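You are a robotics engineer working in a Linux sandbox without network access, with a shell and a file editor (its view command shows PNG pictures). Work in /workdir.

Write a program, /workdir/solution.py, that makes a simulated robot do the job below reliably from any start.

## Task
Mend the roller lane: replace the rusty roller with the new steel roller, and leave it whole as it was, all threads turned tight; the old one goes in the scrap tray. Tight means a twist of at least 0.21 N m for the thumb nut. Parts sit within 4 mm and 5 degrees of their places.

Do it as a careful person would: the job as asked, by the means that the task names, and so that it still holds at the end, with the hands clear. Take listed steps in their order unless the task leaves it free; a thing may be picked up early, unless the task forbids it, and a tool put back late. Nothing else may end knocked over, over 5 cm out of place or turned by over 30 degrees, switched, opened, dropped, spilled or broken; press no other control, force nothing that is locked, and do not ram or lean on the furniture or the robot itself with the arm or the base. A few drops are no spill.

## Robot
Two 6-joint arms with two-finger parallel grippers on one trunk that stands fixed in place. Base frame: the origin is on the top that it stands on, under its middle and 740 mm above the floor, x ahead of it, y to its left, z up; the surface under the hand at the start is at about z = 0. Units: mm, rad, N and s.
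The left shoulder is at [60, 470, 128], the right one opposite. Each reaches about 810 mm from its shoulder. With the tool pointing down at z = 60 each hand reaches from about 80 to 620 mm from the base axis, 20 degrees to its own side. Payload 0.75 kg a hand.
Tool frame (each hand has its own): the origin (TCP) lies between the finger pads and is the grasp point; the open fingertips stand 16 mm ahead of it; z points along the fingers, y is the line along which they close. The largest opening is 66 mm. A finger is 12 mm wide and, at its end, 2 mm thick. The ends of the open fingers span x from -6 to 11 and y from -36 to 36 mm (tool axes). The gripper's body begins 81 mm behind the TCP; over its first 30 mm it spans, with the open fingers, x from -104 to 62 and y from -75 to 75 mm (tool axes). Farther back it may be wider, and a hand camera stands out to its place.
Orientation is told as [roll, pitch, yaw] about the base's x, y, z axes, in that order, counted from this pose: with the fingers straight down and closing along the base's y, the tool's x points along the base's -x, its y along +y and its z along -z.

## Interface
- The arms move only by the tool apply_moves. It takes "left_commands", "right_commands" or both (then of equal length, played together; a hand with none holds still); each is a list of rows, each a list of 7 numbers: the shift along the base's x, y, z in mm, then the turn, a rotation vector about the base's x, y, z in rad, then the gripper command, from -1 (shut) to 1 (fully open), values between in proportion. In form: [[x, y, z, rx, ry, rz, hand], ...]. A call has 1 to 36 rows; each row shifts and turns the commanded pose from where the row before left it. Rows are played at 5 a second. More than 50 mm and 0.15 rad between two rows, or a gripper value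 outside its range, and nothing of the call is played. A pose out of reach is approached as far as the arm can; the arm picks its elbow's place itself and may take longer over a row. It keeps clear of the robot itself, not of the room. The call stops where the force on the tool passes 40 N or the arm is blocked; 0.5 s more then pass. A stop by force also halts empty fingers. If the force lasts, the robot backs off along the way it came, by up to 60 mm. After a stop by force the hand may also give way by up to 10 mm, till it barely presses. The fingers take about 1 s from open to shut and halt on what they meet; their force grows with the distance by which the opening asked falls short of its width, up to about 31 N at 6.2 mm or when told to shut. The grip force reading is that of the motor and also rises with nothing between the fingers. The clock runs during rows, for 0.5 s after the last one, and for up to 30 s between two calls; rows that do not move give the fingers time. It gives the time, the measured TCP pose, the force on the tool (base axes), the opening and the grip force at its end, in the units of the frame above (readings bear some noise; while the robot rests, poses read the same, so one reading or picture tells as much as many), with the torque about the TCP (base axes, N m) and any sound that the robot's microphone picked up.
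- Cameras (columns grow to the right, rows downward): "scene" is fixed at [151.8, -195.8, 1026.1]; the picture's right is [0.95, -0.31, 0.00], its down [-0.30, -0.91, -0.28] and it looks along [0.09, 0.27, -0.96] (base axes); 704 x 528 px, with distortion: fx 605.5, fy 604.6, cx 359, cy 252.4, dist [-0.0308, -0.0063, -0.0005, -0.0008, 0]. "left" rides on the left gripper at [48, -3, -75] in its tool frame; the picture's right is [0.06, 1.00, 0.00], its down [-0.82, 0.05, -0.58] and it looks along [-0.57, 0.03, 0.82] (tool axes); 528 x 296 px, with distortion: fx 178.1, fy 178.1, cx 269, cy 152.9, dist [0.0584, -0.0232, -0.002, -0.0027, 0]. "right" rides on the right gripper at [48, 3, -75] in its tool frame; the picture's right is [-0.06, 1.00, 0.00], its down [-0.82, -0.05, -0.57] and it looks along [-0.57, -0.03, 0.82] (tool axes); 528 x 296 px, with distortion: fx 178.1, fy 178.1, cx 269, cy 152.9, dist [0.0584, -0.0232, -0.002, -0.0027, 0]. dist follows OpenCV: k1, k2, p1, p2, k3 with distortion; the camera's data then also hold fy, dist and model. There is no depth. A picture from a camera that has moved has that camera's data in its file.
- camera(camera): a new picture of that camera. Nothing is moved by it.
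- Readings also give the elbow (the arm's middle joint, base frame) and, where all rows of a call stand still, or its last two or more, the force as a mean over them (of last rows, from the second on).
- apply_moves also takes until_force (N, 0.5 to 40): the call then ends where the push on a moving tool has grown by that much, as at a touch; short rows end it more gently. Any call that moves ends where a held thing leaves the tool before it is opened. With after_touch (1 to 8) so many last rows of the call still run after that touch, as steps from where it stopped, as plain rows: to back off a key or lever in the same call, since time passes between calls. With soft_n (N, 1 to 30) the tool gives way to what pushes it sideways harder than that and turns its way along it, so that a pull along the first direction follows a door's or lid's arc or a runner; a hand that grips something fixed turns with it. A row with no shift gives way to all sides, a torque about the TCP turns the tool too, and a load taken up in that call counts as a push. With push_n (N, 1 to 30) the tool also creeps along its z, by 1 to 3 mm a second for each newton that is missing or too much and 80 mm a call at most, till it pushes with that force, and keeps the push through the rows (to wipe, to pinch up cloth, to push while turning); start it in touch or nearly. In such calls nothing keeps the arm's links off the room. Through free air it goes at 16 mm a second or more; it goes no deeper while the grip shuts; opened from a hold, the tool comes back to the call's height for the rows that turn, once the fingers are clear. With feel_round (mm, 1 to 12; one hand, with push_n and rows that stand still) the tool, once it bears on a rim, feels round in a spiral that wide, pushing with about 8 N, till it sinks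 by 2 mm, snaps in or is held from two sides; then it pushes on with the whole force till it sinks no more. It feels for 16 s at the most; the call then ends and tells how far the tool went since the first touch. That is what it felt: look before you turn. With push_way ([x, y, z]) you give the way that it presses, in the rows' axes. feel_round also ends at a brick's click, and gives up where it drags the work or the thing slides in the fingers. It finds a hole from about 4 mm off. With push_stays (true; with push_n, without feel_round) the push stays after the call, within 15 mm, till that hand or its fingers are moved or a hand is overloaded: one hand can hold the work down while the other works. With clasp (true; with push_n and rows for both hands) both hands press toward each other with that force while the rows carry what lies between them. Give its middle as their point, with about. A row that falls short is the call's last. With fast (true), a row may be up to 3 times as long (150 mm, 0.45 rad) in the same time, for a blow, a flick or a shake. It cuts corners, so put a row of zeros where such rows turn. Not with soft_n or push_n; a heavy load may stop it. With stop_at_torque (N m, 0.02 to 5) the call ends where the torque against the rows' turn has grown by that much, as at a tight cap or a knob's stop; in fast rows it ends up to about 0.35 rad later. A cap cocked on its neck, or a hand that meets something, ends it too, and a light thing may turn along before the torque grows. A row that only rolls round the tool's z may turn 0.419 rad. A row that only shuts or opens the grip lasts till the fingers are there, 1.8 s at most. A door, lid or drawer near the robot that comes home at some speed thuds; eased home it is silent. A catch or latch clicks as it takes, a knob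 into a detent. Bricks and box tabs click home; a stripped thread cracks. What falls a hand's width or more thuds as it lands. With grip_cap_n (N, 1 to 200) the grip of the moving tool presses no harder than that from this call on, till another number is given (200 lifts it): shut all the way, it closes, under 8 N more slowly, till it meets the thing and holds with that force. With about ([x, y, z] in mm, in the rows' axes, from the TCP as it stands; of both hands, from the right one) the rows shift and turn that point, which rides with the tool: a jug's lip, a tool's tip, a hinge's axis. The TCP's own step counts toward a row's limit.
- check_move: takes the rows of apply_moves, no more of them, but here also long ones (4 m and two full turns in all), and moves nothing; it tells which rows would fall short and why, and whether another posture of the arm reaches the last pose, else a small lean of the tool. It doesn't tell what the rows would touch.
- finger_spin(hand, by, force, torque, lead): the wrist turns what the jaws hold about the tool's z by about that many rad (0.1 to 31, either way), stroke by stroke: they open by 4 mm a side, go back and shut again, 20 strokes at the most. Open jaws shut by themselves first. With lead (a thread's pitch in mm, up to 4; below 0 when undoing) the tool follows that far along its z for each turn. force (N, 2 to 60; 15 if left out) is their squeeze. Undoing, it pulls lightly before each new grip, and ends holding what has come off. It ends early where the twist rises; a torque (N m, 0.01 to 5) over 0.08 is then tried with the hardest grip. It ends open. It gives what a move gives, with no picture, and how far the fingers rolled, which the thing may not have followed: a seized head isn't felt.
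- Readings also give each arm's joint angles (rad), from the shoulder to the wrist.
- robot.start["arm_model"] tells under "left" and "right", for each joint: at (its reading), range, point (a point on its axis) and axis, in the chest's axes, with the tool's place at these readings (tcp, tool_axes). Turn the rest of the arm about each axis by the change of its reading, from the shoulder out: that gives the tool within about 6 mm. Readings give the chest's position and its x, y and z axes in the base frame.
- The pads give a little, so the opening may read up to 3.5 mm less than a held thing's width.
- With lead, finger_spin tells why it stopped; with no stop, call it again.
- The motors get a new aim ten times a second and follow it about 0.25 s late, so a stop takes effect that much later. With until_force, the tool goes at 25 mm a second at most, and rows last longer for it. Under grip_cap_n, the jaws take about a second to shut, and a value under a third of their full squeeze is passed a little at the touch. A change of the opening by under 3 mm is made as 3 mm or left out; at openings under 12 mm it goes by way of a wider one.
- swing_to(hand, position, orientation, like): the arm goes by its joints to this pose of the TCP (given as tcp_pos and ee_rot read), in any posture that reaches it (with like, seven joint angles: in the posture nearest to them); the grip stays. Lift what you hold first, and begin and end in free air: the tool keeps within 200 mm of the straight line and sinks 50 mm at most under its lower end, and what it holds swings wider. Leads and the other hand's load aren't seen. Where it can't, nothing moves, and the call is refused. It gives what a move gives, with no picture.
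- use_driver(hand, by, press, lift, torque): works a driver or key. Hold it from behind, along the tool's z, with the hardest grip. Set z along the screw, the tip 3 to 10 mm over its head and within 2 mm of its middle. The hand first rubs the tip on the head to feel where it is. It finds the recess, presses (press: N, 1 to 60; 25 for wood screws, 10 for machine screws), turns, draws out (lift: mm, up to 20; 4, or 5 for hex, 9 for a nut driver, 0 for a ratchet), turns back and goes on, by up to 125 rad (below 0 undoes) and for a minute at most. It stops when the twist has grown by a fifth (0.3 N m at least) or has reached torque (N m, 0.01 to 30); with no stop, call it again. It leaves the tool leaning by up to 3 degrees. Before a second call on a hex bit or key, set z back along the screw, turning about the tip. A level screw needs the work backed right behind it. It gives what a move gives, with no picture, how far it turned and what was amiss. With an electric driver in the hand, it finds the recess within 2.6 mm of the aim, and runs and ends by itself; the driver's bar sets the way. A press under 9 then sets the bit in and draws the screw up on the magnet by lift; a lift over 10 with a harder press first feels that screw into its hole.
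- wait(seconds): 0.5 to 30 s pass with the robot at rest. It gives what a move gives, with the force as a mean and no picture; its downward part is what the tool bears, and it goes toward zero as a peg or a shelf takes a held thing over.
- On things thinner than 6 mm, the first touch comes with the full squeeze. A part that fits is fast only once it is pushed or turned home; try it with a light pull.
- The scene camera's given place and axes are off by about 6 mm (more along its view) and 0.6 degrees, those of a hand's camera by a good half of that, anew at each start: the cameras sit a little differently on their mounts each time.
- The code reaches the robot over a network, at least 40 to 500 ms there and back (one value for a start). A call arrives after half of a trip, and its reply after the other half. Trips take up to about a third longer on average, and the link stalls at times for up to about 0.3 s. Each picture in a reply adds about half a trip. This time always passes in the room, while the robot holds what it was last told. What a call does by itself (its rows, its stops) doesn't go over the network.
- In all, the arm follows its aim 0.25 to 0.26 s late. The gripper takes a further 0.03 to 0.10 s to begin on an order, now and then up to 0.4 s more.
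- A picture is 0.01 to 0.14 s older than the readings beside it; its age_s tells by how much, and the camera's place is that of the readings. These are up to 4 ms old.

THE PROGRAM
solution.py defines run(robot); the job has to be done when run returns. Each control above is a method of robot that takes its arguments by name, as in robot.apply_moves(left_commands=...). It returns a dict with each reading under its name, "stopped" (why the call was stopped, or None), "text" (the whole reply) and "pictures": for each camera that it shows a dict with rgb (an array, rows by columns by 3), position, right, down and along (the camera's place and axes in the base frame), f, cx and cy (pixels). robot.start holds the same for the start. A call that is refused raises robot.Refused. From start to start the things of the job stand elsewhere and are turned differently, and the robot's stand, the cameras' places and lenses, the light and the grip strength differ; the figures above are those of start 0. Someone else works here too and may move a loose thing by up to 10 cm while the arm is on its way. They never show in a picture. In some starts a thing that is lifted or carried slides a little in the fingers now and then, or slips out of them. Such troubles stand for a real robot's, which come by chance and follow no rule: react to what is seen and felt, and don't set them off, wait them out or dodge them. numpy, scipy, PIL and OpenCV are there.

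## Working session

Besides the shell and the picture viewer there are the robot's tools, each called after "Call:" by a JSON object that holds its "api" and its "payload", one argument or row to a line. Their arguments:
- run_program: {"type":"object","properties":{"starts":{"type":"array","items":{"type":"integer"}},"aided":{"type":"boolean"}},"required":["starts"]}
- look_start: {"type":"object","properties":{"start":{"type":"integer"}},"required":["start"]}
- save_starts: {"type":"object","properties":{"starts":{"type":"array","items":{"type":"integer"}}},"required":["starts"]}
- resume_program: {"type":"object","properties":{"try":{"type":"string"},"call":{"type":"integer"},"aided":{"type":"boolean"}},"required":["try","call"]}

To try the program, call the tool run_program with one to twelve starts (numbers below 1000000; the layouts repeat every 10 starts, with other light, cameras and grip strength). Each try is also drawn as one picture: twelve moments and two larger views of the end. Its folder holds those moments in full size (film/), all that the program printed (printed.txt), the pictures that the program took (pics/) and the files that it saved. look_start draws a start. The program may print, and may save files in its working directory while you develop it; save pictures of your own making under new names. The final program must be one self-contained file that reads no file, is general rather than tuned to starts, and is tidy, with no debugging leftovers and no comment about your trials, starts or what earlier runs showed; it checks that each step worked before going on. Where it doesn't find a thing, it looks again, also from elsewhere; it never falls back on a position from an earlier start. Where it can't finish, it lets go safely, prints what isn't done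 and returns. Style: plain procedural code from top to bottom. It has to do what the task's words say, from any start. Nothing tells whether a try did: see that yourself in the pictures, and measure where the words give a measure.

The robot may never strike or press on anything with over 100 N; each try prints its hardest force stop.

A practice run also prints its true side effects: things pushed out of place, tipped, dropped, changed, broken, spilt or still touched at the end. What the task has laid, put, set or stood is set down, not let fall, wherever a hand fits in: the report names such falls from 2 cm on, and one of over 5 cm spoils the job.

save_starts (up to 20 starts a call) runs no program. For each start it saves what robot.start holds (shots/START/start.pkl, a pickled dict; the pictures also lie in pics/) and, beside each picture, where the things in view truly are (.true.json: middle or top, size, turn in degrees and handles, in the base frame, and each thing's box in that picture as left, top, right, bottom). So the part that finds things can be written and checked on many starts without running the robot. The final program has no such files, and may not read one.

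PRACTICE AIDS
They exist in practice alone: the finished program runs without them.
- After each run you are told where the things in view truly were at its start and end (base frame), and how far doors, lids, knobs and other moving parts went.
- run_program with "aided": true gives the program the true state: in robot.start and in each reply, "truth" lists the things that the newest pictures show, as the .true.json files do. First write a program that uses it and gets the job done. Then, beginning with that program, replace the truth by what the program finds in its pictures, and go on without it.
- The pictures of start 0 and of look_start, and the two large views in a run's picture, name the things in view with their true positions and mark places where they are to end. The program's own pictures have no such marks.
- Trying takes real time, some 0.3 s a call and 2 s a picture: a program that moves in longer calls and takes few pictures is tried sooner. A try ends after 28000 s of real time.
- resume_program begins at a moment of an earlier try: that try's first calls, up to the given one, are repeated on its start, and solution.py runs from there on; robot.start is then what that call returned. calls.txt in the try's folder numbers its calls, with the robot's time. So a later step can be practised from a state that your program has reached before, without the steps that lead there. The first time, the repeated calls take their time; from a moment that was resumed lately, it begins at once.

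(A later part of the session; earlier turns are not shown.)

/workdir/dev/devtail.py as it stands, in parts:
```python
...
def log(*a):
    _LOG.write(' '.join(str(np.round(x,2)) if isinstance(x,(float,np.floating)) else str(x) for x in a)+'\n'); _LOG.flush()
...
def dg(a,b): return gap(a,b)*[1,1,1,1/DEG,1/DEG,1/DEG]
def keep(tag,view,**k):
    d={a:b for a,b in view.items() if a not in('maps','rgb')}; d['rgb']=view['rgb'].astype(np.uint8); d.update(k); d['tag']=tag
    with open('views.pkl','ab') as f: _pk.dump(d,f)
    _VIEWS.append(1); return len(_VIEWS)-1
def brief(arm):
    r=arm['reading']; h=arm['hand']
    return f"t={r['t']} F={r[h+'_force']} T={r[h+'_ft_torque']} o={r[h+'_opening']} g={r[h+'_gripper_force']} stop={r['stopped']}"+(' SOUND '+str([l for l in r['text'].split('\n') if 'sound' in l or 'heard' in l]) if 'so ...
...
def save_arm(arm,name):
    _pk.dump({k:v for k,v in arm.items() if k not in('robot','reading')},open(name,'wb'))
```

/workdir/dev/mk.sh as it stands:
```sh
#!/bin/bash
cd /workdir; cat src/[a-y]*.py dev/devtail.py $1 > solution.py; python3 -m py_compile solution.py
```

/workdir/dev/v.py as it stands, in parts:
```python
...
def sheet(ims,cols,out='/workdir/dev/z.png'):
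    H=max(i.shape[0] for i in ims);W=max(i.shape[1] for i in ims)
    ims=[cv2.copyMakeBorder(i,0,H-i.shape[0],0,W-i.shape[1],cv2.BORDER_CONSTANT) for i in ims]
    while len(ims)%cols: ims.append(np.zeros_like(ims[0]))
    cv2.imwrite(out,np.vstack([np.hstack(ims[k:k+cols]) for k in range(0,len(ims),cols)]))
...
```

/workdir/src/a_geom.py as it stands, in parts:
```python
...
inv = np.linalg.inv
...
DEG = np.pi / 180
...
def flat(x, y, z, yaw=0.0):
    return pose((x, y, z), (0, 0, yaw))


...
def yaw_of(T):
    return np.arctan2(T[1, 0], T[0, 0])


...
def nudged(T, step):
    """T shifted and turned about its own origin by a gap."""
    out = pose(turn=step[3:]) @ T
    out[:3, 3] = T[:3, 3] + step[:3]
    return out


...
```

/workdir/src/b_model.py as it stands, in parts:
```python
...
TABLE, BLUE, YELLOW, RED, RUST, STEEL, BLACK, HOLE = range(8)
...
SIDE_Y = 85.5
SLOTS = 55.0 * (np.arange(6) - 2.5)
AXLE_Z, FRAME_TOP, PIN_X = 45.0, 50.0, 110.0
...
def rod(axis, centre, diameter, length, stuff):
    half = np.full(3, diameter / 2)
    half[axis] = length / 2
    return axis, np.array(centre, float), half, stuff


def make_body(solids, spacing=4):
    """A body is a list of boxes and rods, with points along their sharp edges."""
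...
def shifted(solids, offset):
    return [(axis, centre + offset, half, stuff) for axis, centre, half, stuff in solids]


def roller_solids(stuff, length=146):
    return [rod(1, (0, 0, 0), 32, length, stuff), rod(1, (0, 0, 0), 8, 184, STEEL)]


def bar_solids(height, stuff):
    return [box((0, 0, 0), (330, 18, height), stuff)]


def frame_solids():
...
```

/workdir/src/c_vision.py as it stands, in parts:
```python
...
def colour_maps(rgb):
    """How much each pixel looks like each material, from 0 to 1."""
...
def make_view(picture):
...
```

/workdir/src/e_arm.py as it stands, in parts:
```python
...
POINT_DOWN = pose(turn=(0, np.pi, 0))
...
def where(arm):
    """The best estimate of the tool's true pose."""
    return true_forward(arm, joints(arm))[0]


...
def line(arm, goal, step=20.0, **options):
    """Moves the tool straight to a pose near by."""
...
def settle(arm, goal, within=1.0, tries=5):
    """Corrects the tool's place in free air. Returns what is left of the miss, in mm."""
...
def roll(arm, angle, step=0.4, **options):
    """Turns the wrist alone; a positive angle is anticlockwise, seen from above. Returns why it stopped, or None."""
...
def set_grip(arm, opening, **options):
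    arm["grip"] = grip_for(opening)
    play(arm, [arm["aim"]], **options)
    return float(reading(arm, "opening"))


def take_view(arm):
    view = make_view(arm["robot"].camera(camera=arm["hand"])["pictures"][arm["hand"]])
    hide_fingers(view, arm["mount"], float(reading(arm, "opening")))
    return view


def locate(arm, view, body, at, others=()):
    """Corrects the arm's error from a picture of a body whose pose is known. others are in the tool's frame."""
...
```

Call:
{"api": "run_program", "payload": {
  "starts": [7],
  "aided": true
}}

```text
start 7: the program ran to its end; ended at 167 s after 130 calls; force stops 0; side effects: lane nut1 is still touched; picture: runs/007_start7/film.png
truly, at the start (base frame, mm): roller lane frame middle [234.0, 192.0, 51.0], turned -89.0 degrees; steel roller middle [232.0, 330.0, 45.0], turned -89.0 degrees; steel roller middle [233.0, 275.0, 45.0], turned -89.0 degrees; steel roller middle [234.0, 220.0, 45.0], turned -89.0 degrees; steel roller middle [355.0, -76.0, 30.0], turned -90.0 degrees; steel roller middle [236.0, 110.0, 45.0], turned -89.0 degrees; steel roller middle [237.0, 55.0, 45.0], turned -89.0 degrees; keeper bar middle [149.0, 191.0, 56.0], turned -89.0 degrees; guide rail middle [149.0, 191.0, 75.0], turned -89.0 degrees; keeper bar middle [320.0, 194.0, 56.0], turned -89.0 degrees; guide rail middle [320.0, 194.0, 75.0], turned -89.0 degrees; thumb nut middle [149.0, 191.0, 96.0], turned -89.0 degrees; thumb nut middle [320.0, 194.0, 96.0], turned -89.0 degrees; rusty roller middle [235.0, 165.0, 45.0], turned -89.0 degrees; scrap tray top [342.0, -186.0, 4.0], turned -85.0 degrees; roller lane leaflet middle [665.0, 225.0, 133.0], turned -87.0 degrees
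truly, at the end (base frame, mm): roller lane frame middle [233.0, 194.0, 51.0], turned -88.0 degrees; steel roller middle [229.0, 332.0, 45.0], turned -88.0 degrees; steel roller middle [231.0, 277.0, 45.0], turned -88.0 degrees; steel roller middle [232.0, 222.0, 45.0], turned -88.0 degrees; steel roller middle [355.0, -76.0, 30.0], turned -90.0 degrees; steel roller middle [236.0, 112.0, 45.0], turned -88.0 degrees; steel roller middle [237.0, 57.0, 45.0], turned -88.0 degrees; keeper bar middle [148.0, 191.0, 56.0], turned -88.0 degrees; guide rail middle [148.0, 191.0, 75.0], turned -88.0 degrees; keeper bar middle [319.0, 196.0, 56.0], turned -88.0 degrees; guide rail middle [318.0, 196.0, 75.0], turned -88.0 degrees; thumb nut middle [148.0, 191.0, 96.0], turned -88.0 degrees; thumb nut middle [312.0, 193.0, 146.0], turned 136.0 degrees; rusty roller middle [234.0, 167.0, 45.0], turned -88.0 degrees; scrap tray top [342.0, -186.0, 4.0], turned -85.0 degrees; roller lane leaflet middle [665.0, 225.0, 133.0], turned -87.0 degrees
```

```bash
cd /workdir; cut -c1-260 $(ls -d runs/* | tail -1)/log.txt
```

```text
0 top corr [ 9.85  2.69 -1.43  3.34 -3.02 -2.32] (0.73, 453)
1 side corr [-0.49 -1.17  0.49 -0.04  0.06 -0.28] (0.7, 368)
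corner 0.64 -88.96
[ 0.79  0.09  1.72  0.09  1.35 -2.29]
2 pre corr [-0.8  -0.61  0.42  0.27 -0.46  0.09] (0.71, 518)
miss [ 0.74 -0.34  0.67 -0.45  0.48 -0.2 ] corner 1.12
shut t=15.2 F=[5.9, -4.6, 0.0] T=[-0.22, 0.15, -0.09] o=30.1 g=31.1 stop=None [-0.47 -0.5  -0.66  0.35 -0.72  0.27]
rolled t=18.3 F=[5.5, -3.6, 0.2] T=[-0.24, -0.46, -0.11] o=30.1 g=30.5 stop=None [0.54 0.43 1.48] [([149.0, 191.0, 96.0], -89.0, 0), ([320.0, 194.0, 97.0], 150.0, 0)]
pull t=19.7 F=[-2.1, 1.9, -18.0] T=[-0.45, -0.56, 0.22] o=30.4 g=30.7 stop=None [-0.11  1.06  0.53  0.52  1.75  0.13]
3 pre corr [ 0.53 -0.77  0.15 -0.07  0.11 -0.29] (0.7, 517)
miss [ 0.7  -0.09 -0.04 -0.18 -0.18  0.1 ] corner -0.1
shut t=28.8 F=[-4.8, 4.1, 0.5] T=[-0.16, -0.23, -0.1] o=30.1 g=30.9 stop=None [-1.28  0.15 -0.7   0.28  0.41  0.06]
rolled t=31.7 F=[-0.8, 0.1, 3.2] T=[-0.24, -0.39, -0.16] o=30.2 g=30.4 stop=None [1.98 0.75 0.81] [([148.0, 191.0, 96.0], -89.0, 0), ([319.0, 195.0, 98.0], 31.0, 0)]
pull t=33.1 F=[-1.2, -0.7, -21.2] T=[-0.53, -0.61, 0.23] o=30.4 g=30.8 stop=None [-0.29 -0.06  0.97  0.64  1.15  0.4 ]
4 pre corr [ 0.35 -0.44 -0.45  0.01  0.04  0.02] (0.67, 477)
miss [ 0.01  0.18 -0.33  0.21  0.02 -0.07] corner 0.54
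shut t=42.1 F=[4.1, -2.0, -0.3] T=[0.01, 0.14, 0.04] o=30.1 g=31.3 stop=None [-0.98 -0.24 -0.23 -0.13  0.06 -0.04]
rolled t=45.2 F=[3.7, -1.7, 0.1] T=[-0.19, -0.49, -0.13] o=30.2 g=30.5 stop=None [1.99 0.99 1.2 ] [([148.0, 191.0, 96.0], -89.0, 0), ([319.0, 195.0, 99.0], -90.0, 0)]
pull t=46.7 F=[-1.5, 1.2, -21.0] T=[-0.47, -0.59, 0.21] o=30.4 g=30.7 stop=None [-0.19  0.03  0.46  0.51  1.59  0.13]
5 pre corr [ 0.29 -0.61  0.2  -0.01  0.06 -0.05] (0.68, 488)
miss [-0.24  0.2   0.3   0.36  0.23  0.08] corner -0.32
shut t=58.9 F=[5.4, -6.4, 0.0] T=[0.22, 0.02, -0.11] o=30.1 g=30.8 stop=None [-0.18 -0.3  -0.86 -0.43 -0.16 -0.15]
rolled t=61.9 F=[6.4, -7.0, 0.7] T=[-0.12, -0.17, -0.12] o=30.2 g=30.7 stop=None [1.64 0.27 1.86] [([148.0, 191.0, 96.0], -89.0, 0), ([319.0, 195.0, 99.0], 149.0, 0)]
pull t=63.4 F=[-2.6, 1.0, -21.3] T=[-0.52, -0.61, 0.13] o=30.4 g=30.7 stop=None [-0.17 -0.24  0.22  0.97  1.79  0.34]
6 pre corr [-0.25  0.24 -0.44  0.19  0.07 -0.07] (0.69, 509)
miss [-0.37 -0.71 -0.47 -0.08 -0.08 -0.13] corner 0.39
shut t=72.6 F=[-2.2, 0.6, -0.7] T=[0.0, -0.11, 0.08] o=30.1 g=30.6 stop=None [ 0.51  0.02  0.47 -0.12  0.04  0.06]
rolled t=75.6 F=[2.4, -2.6, 4.7] T=[-0.07, -0.24, -0.13] o=30.2 g=31.3 stop=None [ 0.02 -0.54  0.5 ] [([148.0, 191.0, 96.0], -89.0, 0), ([319.0, 195.0, 100.0], 28.0, 0)]
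pull t=77.0 F=[-4.9, 3.8, -21.8] T=[-0.53, -0.5, 0.25] o=30.6 g=30.9 stop=None [0.48 0.32 0.5  1.14 2.25 0.19]
7 pre corr [ 0.12 -0.41 -0.1  -0.04 -0.03 -0.04] (0.7, 517)
miss [-0.67 -0.11 -0.93  0.21  0.19  0.08] corner -4.71
shut t=86.1 F=[7.2, -7.8, 0.6] T=[0.13, 0.1, -0.01] o=30.1 g=31.2 stop=None [-0.01 -0.79  0.37 -0.37 -0.19 -0.09]
rolled t=89.0 F=[7.0, -5.7, 0.2] T=[-0.15, -0.31, -0.14] o=30.1 g=31.1 stop=None [0.44 0.4  0.7 ] [([148.0, 191.0, 96.0], -89.0, 0), ([319.0, 195.0, 101.0], -94.0, 0)]
pull t=90.4 F=[-2.1, 1.2, -21.2] T=[-0.49, -0.56, 0.19] o=30.2 g=30.9 stop=None [0.12 0.98 0.85 0.5  1.83 0.27]
8 pre corr [-0.08 -1.16  0.07 -0.17  0.15 -0.06] (0.69, 510)
miss [ 0.64 -1.32 -0.04  0.08 -0.23  0.14] corner -9.29
shut t=108.3 F=[-6.2, 5.9, 0.8] T=[-0.27, -0.06, -0.12] o=29.9 g=31.1 stop=None [-0.71 -0.76 -0.03 -0.13  0.19  0.04]
rolled t=111.3 F=[-4.0, 2.9, 1.6] T=[-0.37, -0.42, -0.12] o=30.1 g=31.1 stop=None [1.01 0.64 0.29] [([148.0, 191.0, 96.0], -88.0, 0), ([319.0, 196.0, 102.0], 144.0, 0)]
pull t=112.7 F=[-3.2, 3.2, -20.2] T=[-0.42, -0.58, 0.2] o=30.2 g=31.4 stop=None [ 0.21 -0.66  1.42  0.94  1.75  0.33]
9 pre corr [ 0.24  0.07 -0.08  0.08 -0.02 -0.12] (0.7, 534)
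miss [-0.38  0.22 -0.45 -0.1   0.06  0.07] corner -8.64
shut t=126.8 F=[-0.8, 2.5, -0.3] T=[-0.46, 0.04, -0.1] o=29.6 g=31.0 stop=None [ 0.92 -0.81  0.45 -0.07 -0.22  0.11]
rolled t=129.9 F=[6.5, -2.1, 0.7] T=[0.17, 0.06, -0.14] o=29.6 g=31.0 stop=None [-0.65 -1.14  1.45] [([148.0, 191.0, 96.0], -88.0, 0), ([319.0, 196.0, 103.0], 22.0, 0)]
pull t=131.3 F=[-4.4, 4.2, -21.6] T=[-0.6, -0.66, 0.2] o=29.8 g=31.2 stop=None [ 0.1  -0.25  0.42  0.85  1.59  0.08]
10 pre corr [ 0.21  0.14  0.22  0.07 -0.03 -0.  ] (0.71, 558)
miss [-0.32 -0.46  0.08 -0.02  0.02 -0.11] corner -13.92
shut t=144.4 F=[4.2, -3.0, -0.5] T=[-0.08, 0.03, -0.08] o=29.3 g=30.9 stop=None [-0.5  -0.31 -0.08 -0.05  0.06  0.09]
rolled t=147.4 F=[5.3, -2.5, 0.6] T=[-0.15, -0.49, -0.12] o=29.1 g=30.8 stop=None [ 1.22 -0.37  1.52] [([148.0, 191.0, 96.0], -88.0, 0), ([319.0, 196.0, 104.0], -102.0, 0)]
pull t=148.8 F=[-1.2, 0.6, -20.9] T=[-0.5, -0.54, 0.19] o=29.4 g=31.2 stop=None [0.63 0.63 0.24 0.85 1.02 0.55]
11 pre corr [ 0.26 -0.54  0.16 -0.12 -0.08 -0.04] (0.72, 559)
miss [-0.53  0.84 -0.93  0.15  0.21  0.07] corner -16.2
shut t=160.1 F=[-2.9, 3.5, -0.5] T=[-0.13, -0.1, 0.07] o=29.1 g=31.0 stop=None [ 0.94 -1.27  1.5  -0.23 -0.29 -0.18]
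rolled t=163.1 F=[2.2, -0.8, 3.2] T=[0.21, 0.05, -0.14] o=29.1 g=31.1 stop=None [ 0.72 -0.98  2.93] [([148.0, 191.0, 96.0], -88.0, 0), ([319.0, 196.0, 106.0], 137.0, 2)]
pull t=164.4 F=[-5.7, 4.8, -2.6] T=[-0.02, -0.12, 0.09] o=29.1 g=30.7 stop=None [-3.51 -0.74 12.07  0.32  1.97 -0.33]
13 up corr [-0.32  0.72 -0.12 -0.18  0.06 -0.02] (0.67, 360)
```

```bash
cd /workdir; cat >> dev/v.py <<'E'
def views(run):
    out=[]
    if not os.path.exists(run): run=sorted(glob.glob(f'/workdir/runs/{run}*'))[-1]
    with open(run+'/views.pkl','rb') as f:
        while True:
            try: out.append(pickle.load(f))
            except EOFError: break
    return out
def live(d):
    d=dict(d); d['rgb']=d['rgb'].astype(np.float32); d['maps']=colour_maps(d['rgb']); return d
def plain(d,sc=1.0,crop=None,gamma=0.8,text=None):
    im=(255*(d['rgb'][:,:,::-1]/255)**gamma).astype(np.uint8)
    if crop: im=im[crop[1]:crop[3],crop[0]:crop[2]]
    im=cv2.resize(im,None,fx=sc,fy=sc,interpolation=cv2.INTER_CUBIC)
    cv2.putText(im,text or d.get('tag',''),(4,im.shape[0]-6),0,0.5,(255,255,255),1); return im
E
cat > dev/z.py <<'E'
exec(open('/workdir/dev/v.py').read())
V=views('007')
sheet([plain(V[i],4,[205,85,335,190]) for i in (2,11,12)]+[plain(V[13],4,[205,65,335,170]),plain(V[1],4,[205,65,335,170]),plain(V[1],4,[0,85,130,190])],3)
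E
python3 dev/z.py
```

```text
(no output)
```

View /workdir/dev/z.png

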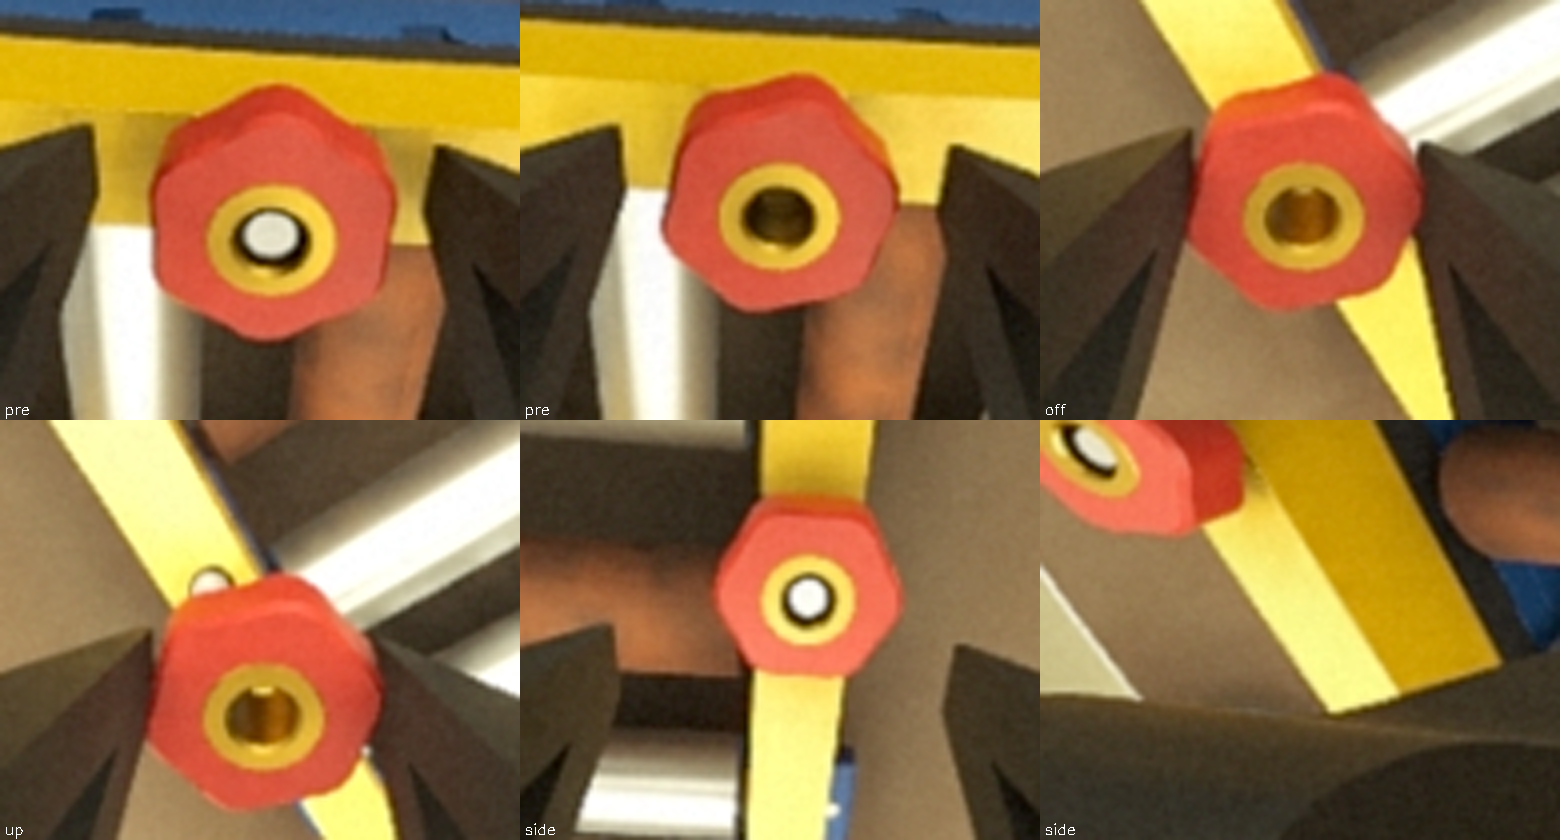

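```bash
cd /workdir; cat > dev/embed.py <<'E'
import sys,base64,zlib
print("_STATE=%r"%base64.b85encode(zlib.compress(open(sys.argv[1],'rb').read())).decode())
print("def _state():\n    import base64,zlib\n    return _pk.loads(zlib.decompress(base64.b85decode(_STATE)))")
E
python3 dev/embed.py runs/007_start7/arm.pkl > dev/x3.py; cat >> dev/x3.py <<'E'
def lane_now(gone):
    solids = frame_solids()
    for k, x in enumerate(SLOTS):
        solids += shifted(roller_solids(RUST if k == 3 else STEEL), (x, 0, AXLE_Z))
    for y in (-SIDE_Y, SIDE_Y):
        if y<0 or gone<3: solids += shifted(bar_solids(12, BLACK), (0, y, 56))
        if y<0 or gone<2: solids += shifted(bar_solids(26, YELLOW), (0, y, 75))
        if y<0: solids.append(rod(2, (0, y, 96), 29, 16, RED))
    return make_body(solids)
def run(robot):
    arm=_state(); arm['robot']=robot; arm['reading']=robot.wait(seconds=0.5)
    W=flat(234,192,0,-89*DEG); st={'B':lane_now(1),'held':[]}
    def tr(name): return [(t['centre'],t['yaw'],t['tilt']) for t in robot.camera(camera='left')['truth'] if t['name']==name]
    def look(tag):
        v=take_view(arm); b=where(arm); r=locate(arm,v,st['B'],W,st['held']); i=keep(tag,v,tool=where(arm),mount=arm['mount'],W=W)
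        log(i,tag,'corr',dg(where(arm),b),r and (round(float(r['share']),2),r['count'])); return v
    def snap(tag): log(keep(tag,take_view(arm),tool=where(arm),mount=arm['mount'],W=W),tag)
    def put(G,z):
        line(arm,nudged(G,np.r_[0,0,z+12-G[2,3],0,0,0]),15); settle(arm,nudged(G,np.r_[0,0,z+12-G[2,3],0,0,0]),1.5)
        for k in range(6):
            line(arm,nudged(G,np.r_[0,0,z+9-3*k-G[2,3],0,0,0])); log('down',z+9-3*k,where(arm)[2,3],brief(arm))
        set_grip(arm,40); line(arm,nudged(where(arm),np.r_[0,0,40,0,0,0])); snap('put'); line(arm,nudged(where(arm),np.r_[0,0,100,0,0,0]))
    roll(arm,-2.3)
    yaw=yaw_of(where(arm)@POINT_DOWN)
    G=flat(330,450,160,yaw)@POINT_DOWN; line(arm,G,30); put(G,18); log(tr('thumb nut'))
    N=W@flat(0,SIDE_Y,0)
    for gone,(zc,ztcp,h,stuff,name) in enumerate([(75,86,26,YELLOW,'guide rail'),(56,68.5,12,BLACK,'keeper bar')]):
        G=N@flat(3.8,0,150,0)@POINT_DOWN; set_grip(arm,34); line(arm,G,30); look('above')
        G=N@flat(3.8,0,120,0)@POINT_DOWN; line(arm,G); settle(arm,G); look('near')
        G=N@flat(3.8,0,ztcp,0)@POINT_DOWN; line(arm,G,10); settle(arm,G); look('at'); settle(arm,G)
        log(dg(G,where(arm)),brief(arm)); set_grip(arm,0); log('shut',dg(G,where(arm)),brief(arm)); snap('shut')
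        st['B']=lane_now(gone+2); st['held']=[(make_body(bar_solids(h,stuff)),inv(where(arm))@N@flat(0,0,zc))]
        a=where(arm)
        for dz in (5,15,25,35,45,55,70):
            line(arm,nudged(a,np.r_[0,0,dz,0,0,0]),5); log('lift',dz,dg(where(arm),a),brief(arm))
            if dz in (25,55): snap('lift'); log(tr(name))
        look('out')
        line(arm,nudged(a,np.r_[-25,0,70,0,0,0])); look('aside')
        line(arm,nudged(a,np.r_[25,0,70,0,0,0])); look('aside')
        G=flat(330,560+60*gone,170,0)@POINT_DOWN; line(arm,flat(330,300,170,-1.3)@POINT_DOWN,30); line(arm,G,30); put(G,ztcp-zc+h/2); st['held']=[]; log(tr(name))
    set_grip(arm,66)
    for G in [N@flat(0,0,140,0),N@flat(-90,0,120,0),N@flat(0,0,135,np.pi/2),N@flat(90,0,120,np.pi/2),N@flat(27,-20,100,np.pi/2),N@flat(0,30,130,np.pi/2),N@flat(110,40,110,np.pi/2)]:
        line(arm,nudged(where(arm),np.r_[0,0,max(0,150-where(arm)[2,3]),0,0,0])); g=G@POINT_DOWN; line(arm,nudged(g,np.r_[0,0,150-g[2,3],0,0,0]),30); line(arm,g); look('bare')
    keep('scene',make_view(robot.camera(camera='scene')['pictures']['scene']))
    line(arm,nudged(where(arm),np.r_[0,0,80,0,0,0]))
    save_arm(arm,'arm.pkl')
E
dev/mk.sh dev/x3.py
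```

```text
(no output)
```

Call:
{"api": "resume_program", "payload": {
  "try": "007_start7",
  "call": 130,
  "aided": true
}}

```text
start 7: the program ran to its end; ended at 343 s after 148 calls; force stops 0; side effects: none; picture: runs/008_start7/film.png
truly, at the start (base frame, mm): roller lane frame middle [234.0, 192.0, 51.0], turned -89.0 degrees; steel roller middle [232.0, 330.0, 45.0], turned -89.0 degrees; steel roller middle [233.0, 275.0, 45.0], turned -89.0 degrees; steel roller middle [234.0, 220.0, 45.0], turned -89.0 degrees; steel roller middle [355.0, -76.0, 30.0], turned -90.0 degrees; steel roller middle [236.0, 110.0, 45.0], turned -89.0 degrees; steel roller middle [237.0, 55.0, 45.0], turned -89.0 degrees; keeper bar middle [149.0, 191.0, 56.0], turned -89.0 degrees; guide rail middle [149.0, 191.0, 75.0], turned -89.0 degrees; keeper bar middle [320.0, 194.0, 56.0], turned -89.0 degrees; guide rail middle [320.0, 194.0, 75.0], turned -89.0 degrees; thumb nut middle [149.0, 191.0, 96.0], turned -89.0 degrees; thumb nut middle [320.0, 194.0, 96.0], turned -89.0 degrees; rusty roller middle [235.0, 165.0, 45.0], turned -89.0 degrees; scrap tray top [342.0, -186.0, 4.0], turned -85.0 degrees; roller lane leaflet middle [665.0, 225.0, 133.0], turned -87.0 degrees
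truly, at the end (base frame, mm): roller lane frame middle [233.0, 194.0, 51.0], turned -88.0 degrees; steel roller middle [229.0, 332.0, 45.0], turned -88.0 degrees; steel roller middle [231.0, 277.0, 45.0], turned -88.0 degrees; steel roller middle [232.0, 222.0, 45.0], turned -88.0 degrees; steel roller middle [355.0, -76.0, 30.0], turned -90.0 degrees; steel roller middle [236.0, 112.0, 45.0], turned -88.0 degrees; steel roller middle [237.0, 57.0, 45.0], turned -88.0 degrees; keeper bar middle [148.0, 191.0, 56.0], turned -88.0 degrees; guide rail middle [148.0, 191.0, 75.0], turned -88.0 degrees; keeper bar middle [316.0, 625.0, 6.0], turned 1.0 degrees; guide rail middle [323.0, 567.0, 13.0], turned 1.0 degrees; thumb nut middle [148.0, 191.0, 96.0], turned -88.0 degrees; rusty roller middle [234.0, 167.0, 45.0], turned -88.0 degrees; scrap tray top [342.0, -186.0, 4.0], turned -85.0 degrees; scrap tray middle [342.0, -186.0, 18.0], turned -85.0 degrees; roller lane leaflet middle [665.0, 225.0, 133.0], turned -87.0 degrees
```

```bash
cd /workdir; cut -c1-200 $(ls -d runs/* | tail -1)/log.txt
```

```text
down 27 26.71 t=177.3 F=[1.5, -0.2, 4.4] T=[0.02, 0.11, -0.04] o=29.1 g=31.0 stop=None
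down 24 24.52 t=178.4 F=[0.3, -0.6, 9.4] T=[0.01, 0.25, 0.02] o=29.1 g=31.2 stop=None
down 21 24.52 t=179.4 F=[-1.7, -0.6, 18.3] T=[-0.04, 0.52, -0.02] o=29.1 g=31.4 stop=None
down 18 23.56 t=180.4 F=[-7.2, -0.1, 28.1] T=[0.1, 0.61, -0.03] o=29.1 g=31.3 stop=None
down 15 22.38 t=181.3 F=[-8.6, -1.2, 30.1] T=[0.12, 0.61, -0.02] o=29.3 g=31.0 stop=None
down 12 20.0 t=182.3 F=[-9.5, -0.9, 32.1] T=[0.09, 0.63, 0.04] o=29.4 g=30.4 stop=None
0 put
[([148.0, 191.0, 96.0], -88.0, 0), ([328.0, 454.0, 8.0], 5.0, 0)]
1 above corr [ 0.36  0.4   0.8   0.13  0.47 -0.04] (0.69, 323)
2 near corr [-0.07 -1.12 -0.66 -0.21 -0.19 -0.06] (0.73, 302)
3 at corr [-0.43  0.73 -0.41  0.17 -0.07  0.05] (0.75, 269)
[ 0.76  0.49  1.5   0.01 -0.32  0.4 ] t=205.5 F=[0.4, -2.2, -4.7] T=[0.01, 0.1, 0.13] o=34.2 g=0.0 stop=None
shut [-0.25  0.22  0.75  0.15 -0.13  0.42] t=206.9 F=[2.9, -4.7, -0.1] T=[0.16, 0.16, 0.11] o=17.8 g=30.7 stop=None
4 shut
lift 5 [-0.84  0.91  1.49  0.13  0.12 -0.  ] t=208.6 F=[1.1, -1.4, -3.1] T=[-0.12, -0.04, 0.02] o=17.8 g=30.8 stop=None
lift 15 [-0.63  1.54 10.21  0.43  0.46  0.13] t=210.0 F=[0.4, -1.2, -7.6] T=[-0.08, -0.07, 0.08] o=17.8 g=31.2 stop=None
lift 25 [-0.79  0.64 20.7   0.26  0.31  0.02] t=211.4 F=[0.8, -0.8, -7.3] T=[-0.09, -0.07, -0.06] o=17.8 g=31.4 stop=None
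5 lift
[([148.0, 191.0, 75.0], -88.0, 0), ([318.0, 197.0, 96.0], -88.0, 0)]
lift 35 [-0.52  0.37 30.52  0.35  0.38  0.13] t=213.7 F=[0.4, -0.1, -6.4] T=[-0.12, -0.05, -0.04] o=17.8 g=31.3 stop=None
lift 45 [-0.83  0.73 40.02  0.39  0.42 -0.16] t=215.2 F=[1.7, -0.9, -7.0] T=[-0.13, -0.07, 0.03] o=17.8 g=31.1 stop=None
lift 55 [-0.79  0.15 50.3   0.49  0.66 -0.13] t=216.8 F=[0.1, -1.2, -6.9] T=[-0.05, -0.15, 0.05] o=17.8 g=30.7 stop=None
6 lift
[([148.0, 191.0, 75.0], -88.0, 0), ([318.0, 196.0, 126.0], -89.0, 1)]
lift 70 [ 0.33 -0.45 66.44  0.6   0.61 -0.11] t=219.3 F=[0.8, 0.1, -6.4] T=[-0.14, -0.02, -0.04] o=17.8 g=31.0 stop=None
7 out corr [-0.46  0.09  0.11 -0.09 -0.04  0.  ] (0.76, 250)
8 aside corr [ 0.37 -0.19 -0.09  0.05 -0.13  0.04] (0.77, 301)
9 aside corr [ 0.05 -0.96  0.13 -0.03  0.09  0.02] (0.71, 250)
down 33.0 33.62 t=235.2 F=[-2.4, -1.3, 0.5] T=[0.06, 0.0, -0.04] o=17.8 g=30.9 stop=None
down 30.0 31.1 t=236.3 F=[-1.3, -0.9, 1.7] T=[-0.01, 0.12, 0.03] o=17.8 g=31.3 stop=None
down 27.0 29.72 t=237.2 F=[2.0, 0.7, 3.2] T=[-0.1, 0.1, 0.01] o=17.8 g=30.9 stop=None
down 24.0 25.64 t=238.2 F=[1.2, 0.3, 2.3] T=[-0.09, 0.11, 0.01] o=17.8 g=31.1 stop=None
down 21.0 23.24 t=239.2 F=[2.4, -0.3, 4.3] T=[-0.07, 0.46, 0.05] o=17.8 g=31.0 stop=None
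down 18.0 21.59 t=240.2 F=[1.4, -1.6, 8.5] T=[-0.12, 0.48, 0.06] o=17.8 g=30.9 stop=None
10 put
[([148.0, 191.0, 75.0], -88.0, 0), ([323.0, 567.0, 13.0], 1.0, 0)]
11 above corr [-0.02 -0.05  0.46 -0.12 -0.05 -0.14] (0.72, 321)
12 near corr [-0.19  0.26 -0.53  0.11  0.02 -0.08] (0.74, 289)
13 at corr [ 0.36  0.24  0.17 -0.04 -0.02  0.17] (0.65, 239)
[-0.84  0.45 -0.15  0.09 -0.03  0.05] t=265.3 F=[0.0, 1.2, -4.4] T=[-0.07, -0.01, -0.01] o=33.8 g=0.0 stop=None
shut [-1.12  1.35 -1.16  0.23  0.24 -0.01] t=267.3 F=[2.5, -1.3, -0.4] T=[0.05, 0.13, -0.09] o=17.8 g=30.9 stop=None
14 shut
lift 5 [-0.47  0.53  2.6   0.3   0.27  0.06] t=268.9 F=[0.1, 0.5, -7.2] T=[-0.11, -0.04, -0.08] o=17.8 g=31.5 stop=None
lift 15 [-0.77  0.34 12.7   0.11  0.23 -0.29] t=270.4 F=[-1.1, 0.0, -7.2] T=[-0.13, -0.04, 0.05] o=17.8 g=31.2 stop=None
lift 25 [-0.18  0.24 22.31  0.46  0.26 -0.04] t=271.7 F=[0.4, -0.4, -8.5] T=[-0.15, -0.08, -0.02] o=17.8 g=30.6 stop=None
15 lift
[([148.0, 191.0, 56.0], -88.0, 0), ([319.0, 196.0, 79.0], -88.0, 0)]
lift 35 [-0.39 -0.06 32.99  0.22  0.18  0.01] t=274.0 F=[0.7, -0.6, -7.7] T=[-0.06, -0.1, 0.01] o=17.8 g=30.6 stop=None
lift 45 [-0.21 -0.24 41.85  0.35  0.3   0.02] t=275.4 F=[-0.4, 0.9, -6.2] T=[-0.08, -0.1, 0.03] o=17.8 g=30.9 stop=None
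lift 55 [ 0.68 -1.2  53.9   0.23  0.18  0.02] t=277.0 F=[0.3, -0.5, -7.3] T=[-0.03, -0.13, -0.03] o=17.8 g=30.9 stop=None
16 lift
[([148.0, 191.0, 56.0], -88.0, 0), ([320.0, 194.0, 110.0], -88.0, 0)]
lift 70 [ 0.94 -2.05 66.82  0.08  0.34 -0.14] t=279.4 F=[-0.3, -1.8, -7.8] T=[-0.05, -0.11, 0.09] o=17.8 g=31.3 stop=None
17 out corr [-0.54 -0.09  0.17  0.    0.03 -0.05] (0.78, 238)
18 aside corr [-0.45  0.22 -0.58  0.02 -0.09 -0.03] (0.74, 249)
19 aside corr [ 1.09 -0.35  0.45 -0.08  0.15 -0.13] (0.79, 246)
down 27.5 27.18 t=293.6 F=[1.4, 1.7, 2.2] T=[-0.1, 0.08, 0.0] o=17.8 g=31.2 stop=None
down 24.5 24.63 t=294.6 F=[0.3, 1.2, 2.3] T=[-0.1, 0.09, 0.0] o=17.8 g=31.1 stop=None
down 21.5 21.42 t=295.6 F=[2.0, 0.9, 1.6] T=[-0.11, 0.07, 0.03] o=17.8 g=30.8 stop=None
down 18.5 18.89 t=296.6 F=[1.2, 0.4, 3.9] T=[-0.12, 0.31, 0.04] o=17.8 g=31.1 stop=None
down 15.5 17.69 t=297.6 F=[-0.1, -0.6, 10.0] T=[-0.2, 0.44, 0.07] o=17.8 g=30.9 stop=None
down 12.5 17.47 t=298.6 F=[-2.3, -0.4, 19.9] T=[-0.44, 0.39, -0.08] o=17.8 g=31.0 stop=None
20 put
[([148.0, 191.0, 56.0], -88.0, 0), ([316.0, 625.0, 6.0], 1.0, 0)]
21 bare corr [ 0.34 -0.03 -0.32 -0.   -0.1   0.17] (0.75, 381)
22 bare corr [-1.07 -0.06 -0.21  0.06  0.14 -0.01] (0.65, 331)
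23 bare corr [ 0.22 -0.21 -0.11 -0.15 -0.09  0.  ] (0.59, 296)
24 bare corr [-0.13 -0.05 -0.32  0.1   0.04  0.03] (0.62, 243)
25 bare corr [ 0.84 -0.57  0.29 -0.19 -0.14 -0.05] (0.64, 387)
26 bare corr [-0.85  0.79 -0.35  0.15  0.3  -0.06] (0.5, 211)
27 bare corr [ 0.26  0.41 -0.7  -0.06 -0.12  0.13] (0.61, 166)
```

```bash
cd /workdir; cat > dev/z.py <<'E'
exec(open('/workdir/dev/v.py').read())
V=views('008')
sheet([plain(V[i],1.5) for i in (7,17,18,21,25,26)],2)
E
python3 dev/z.py
```

```text
(no output)
```

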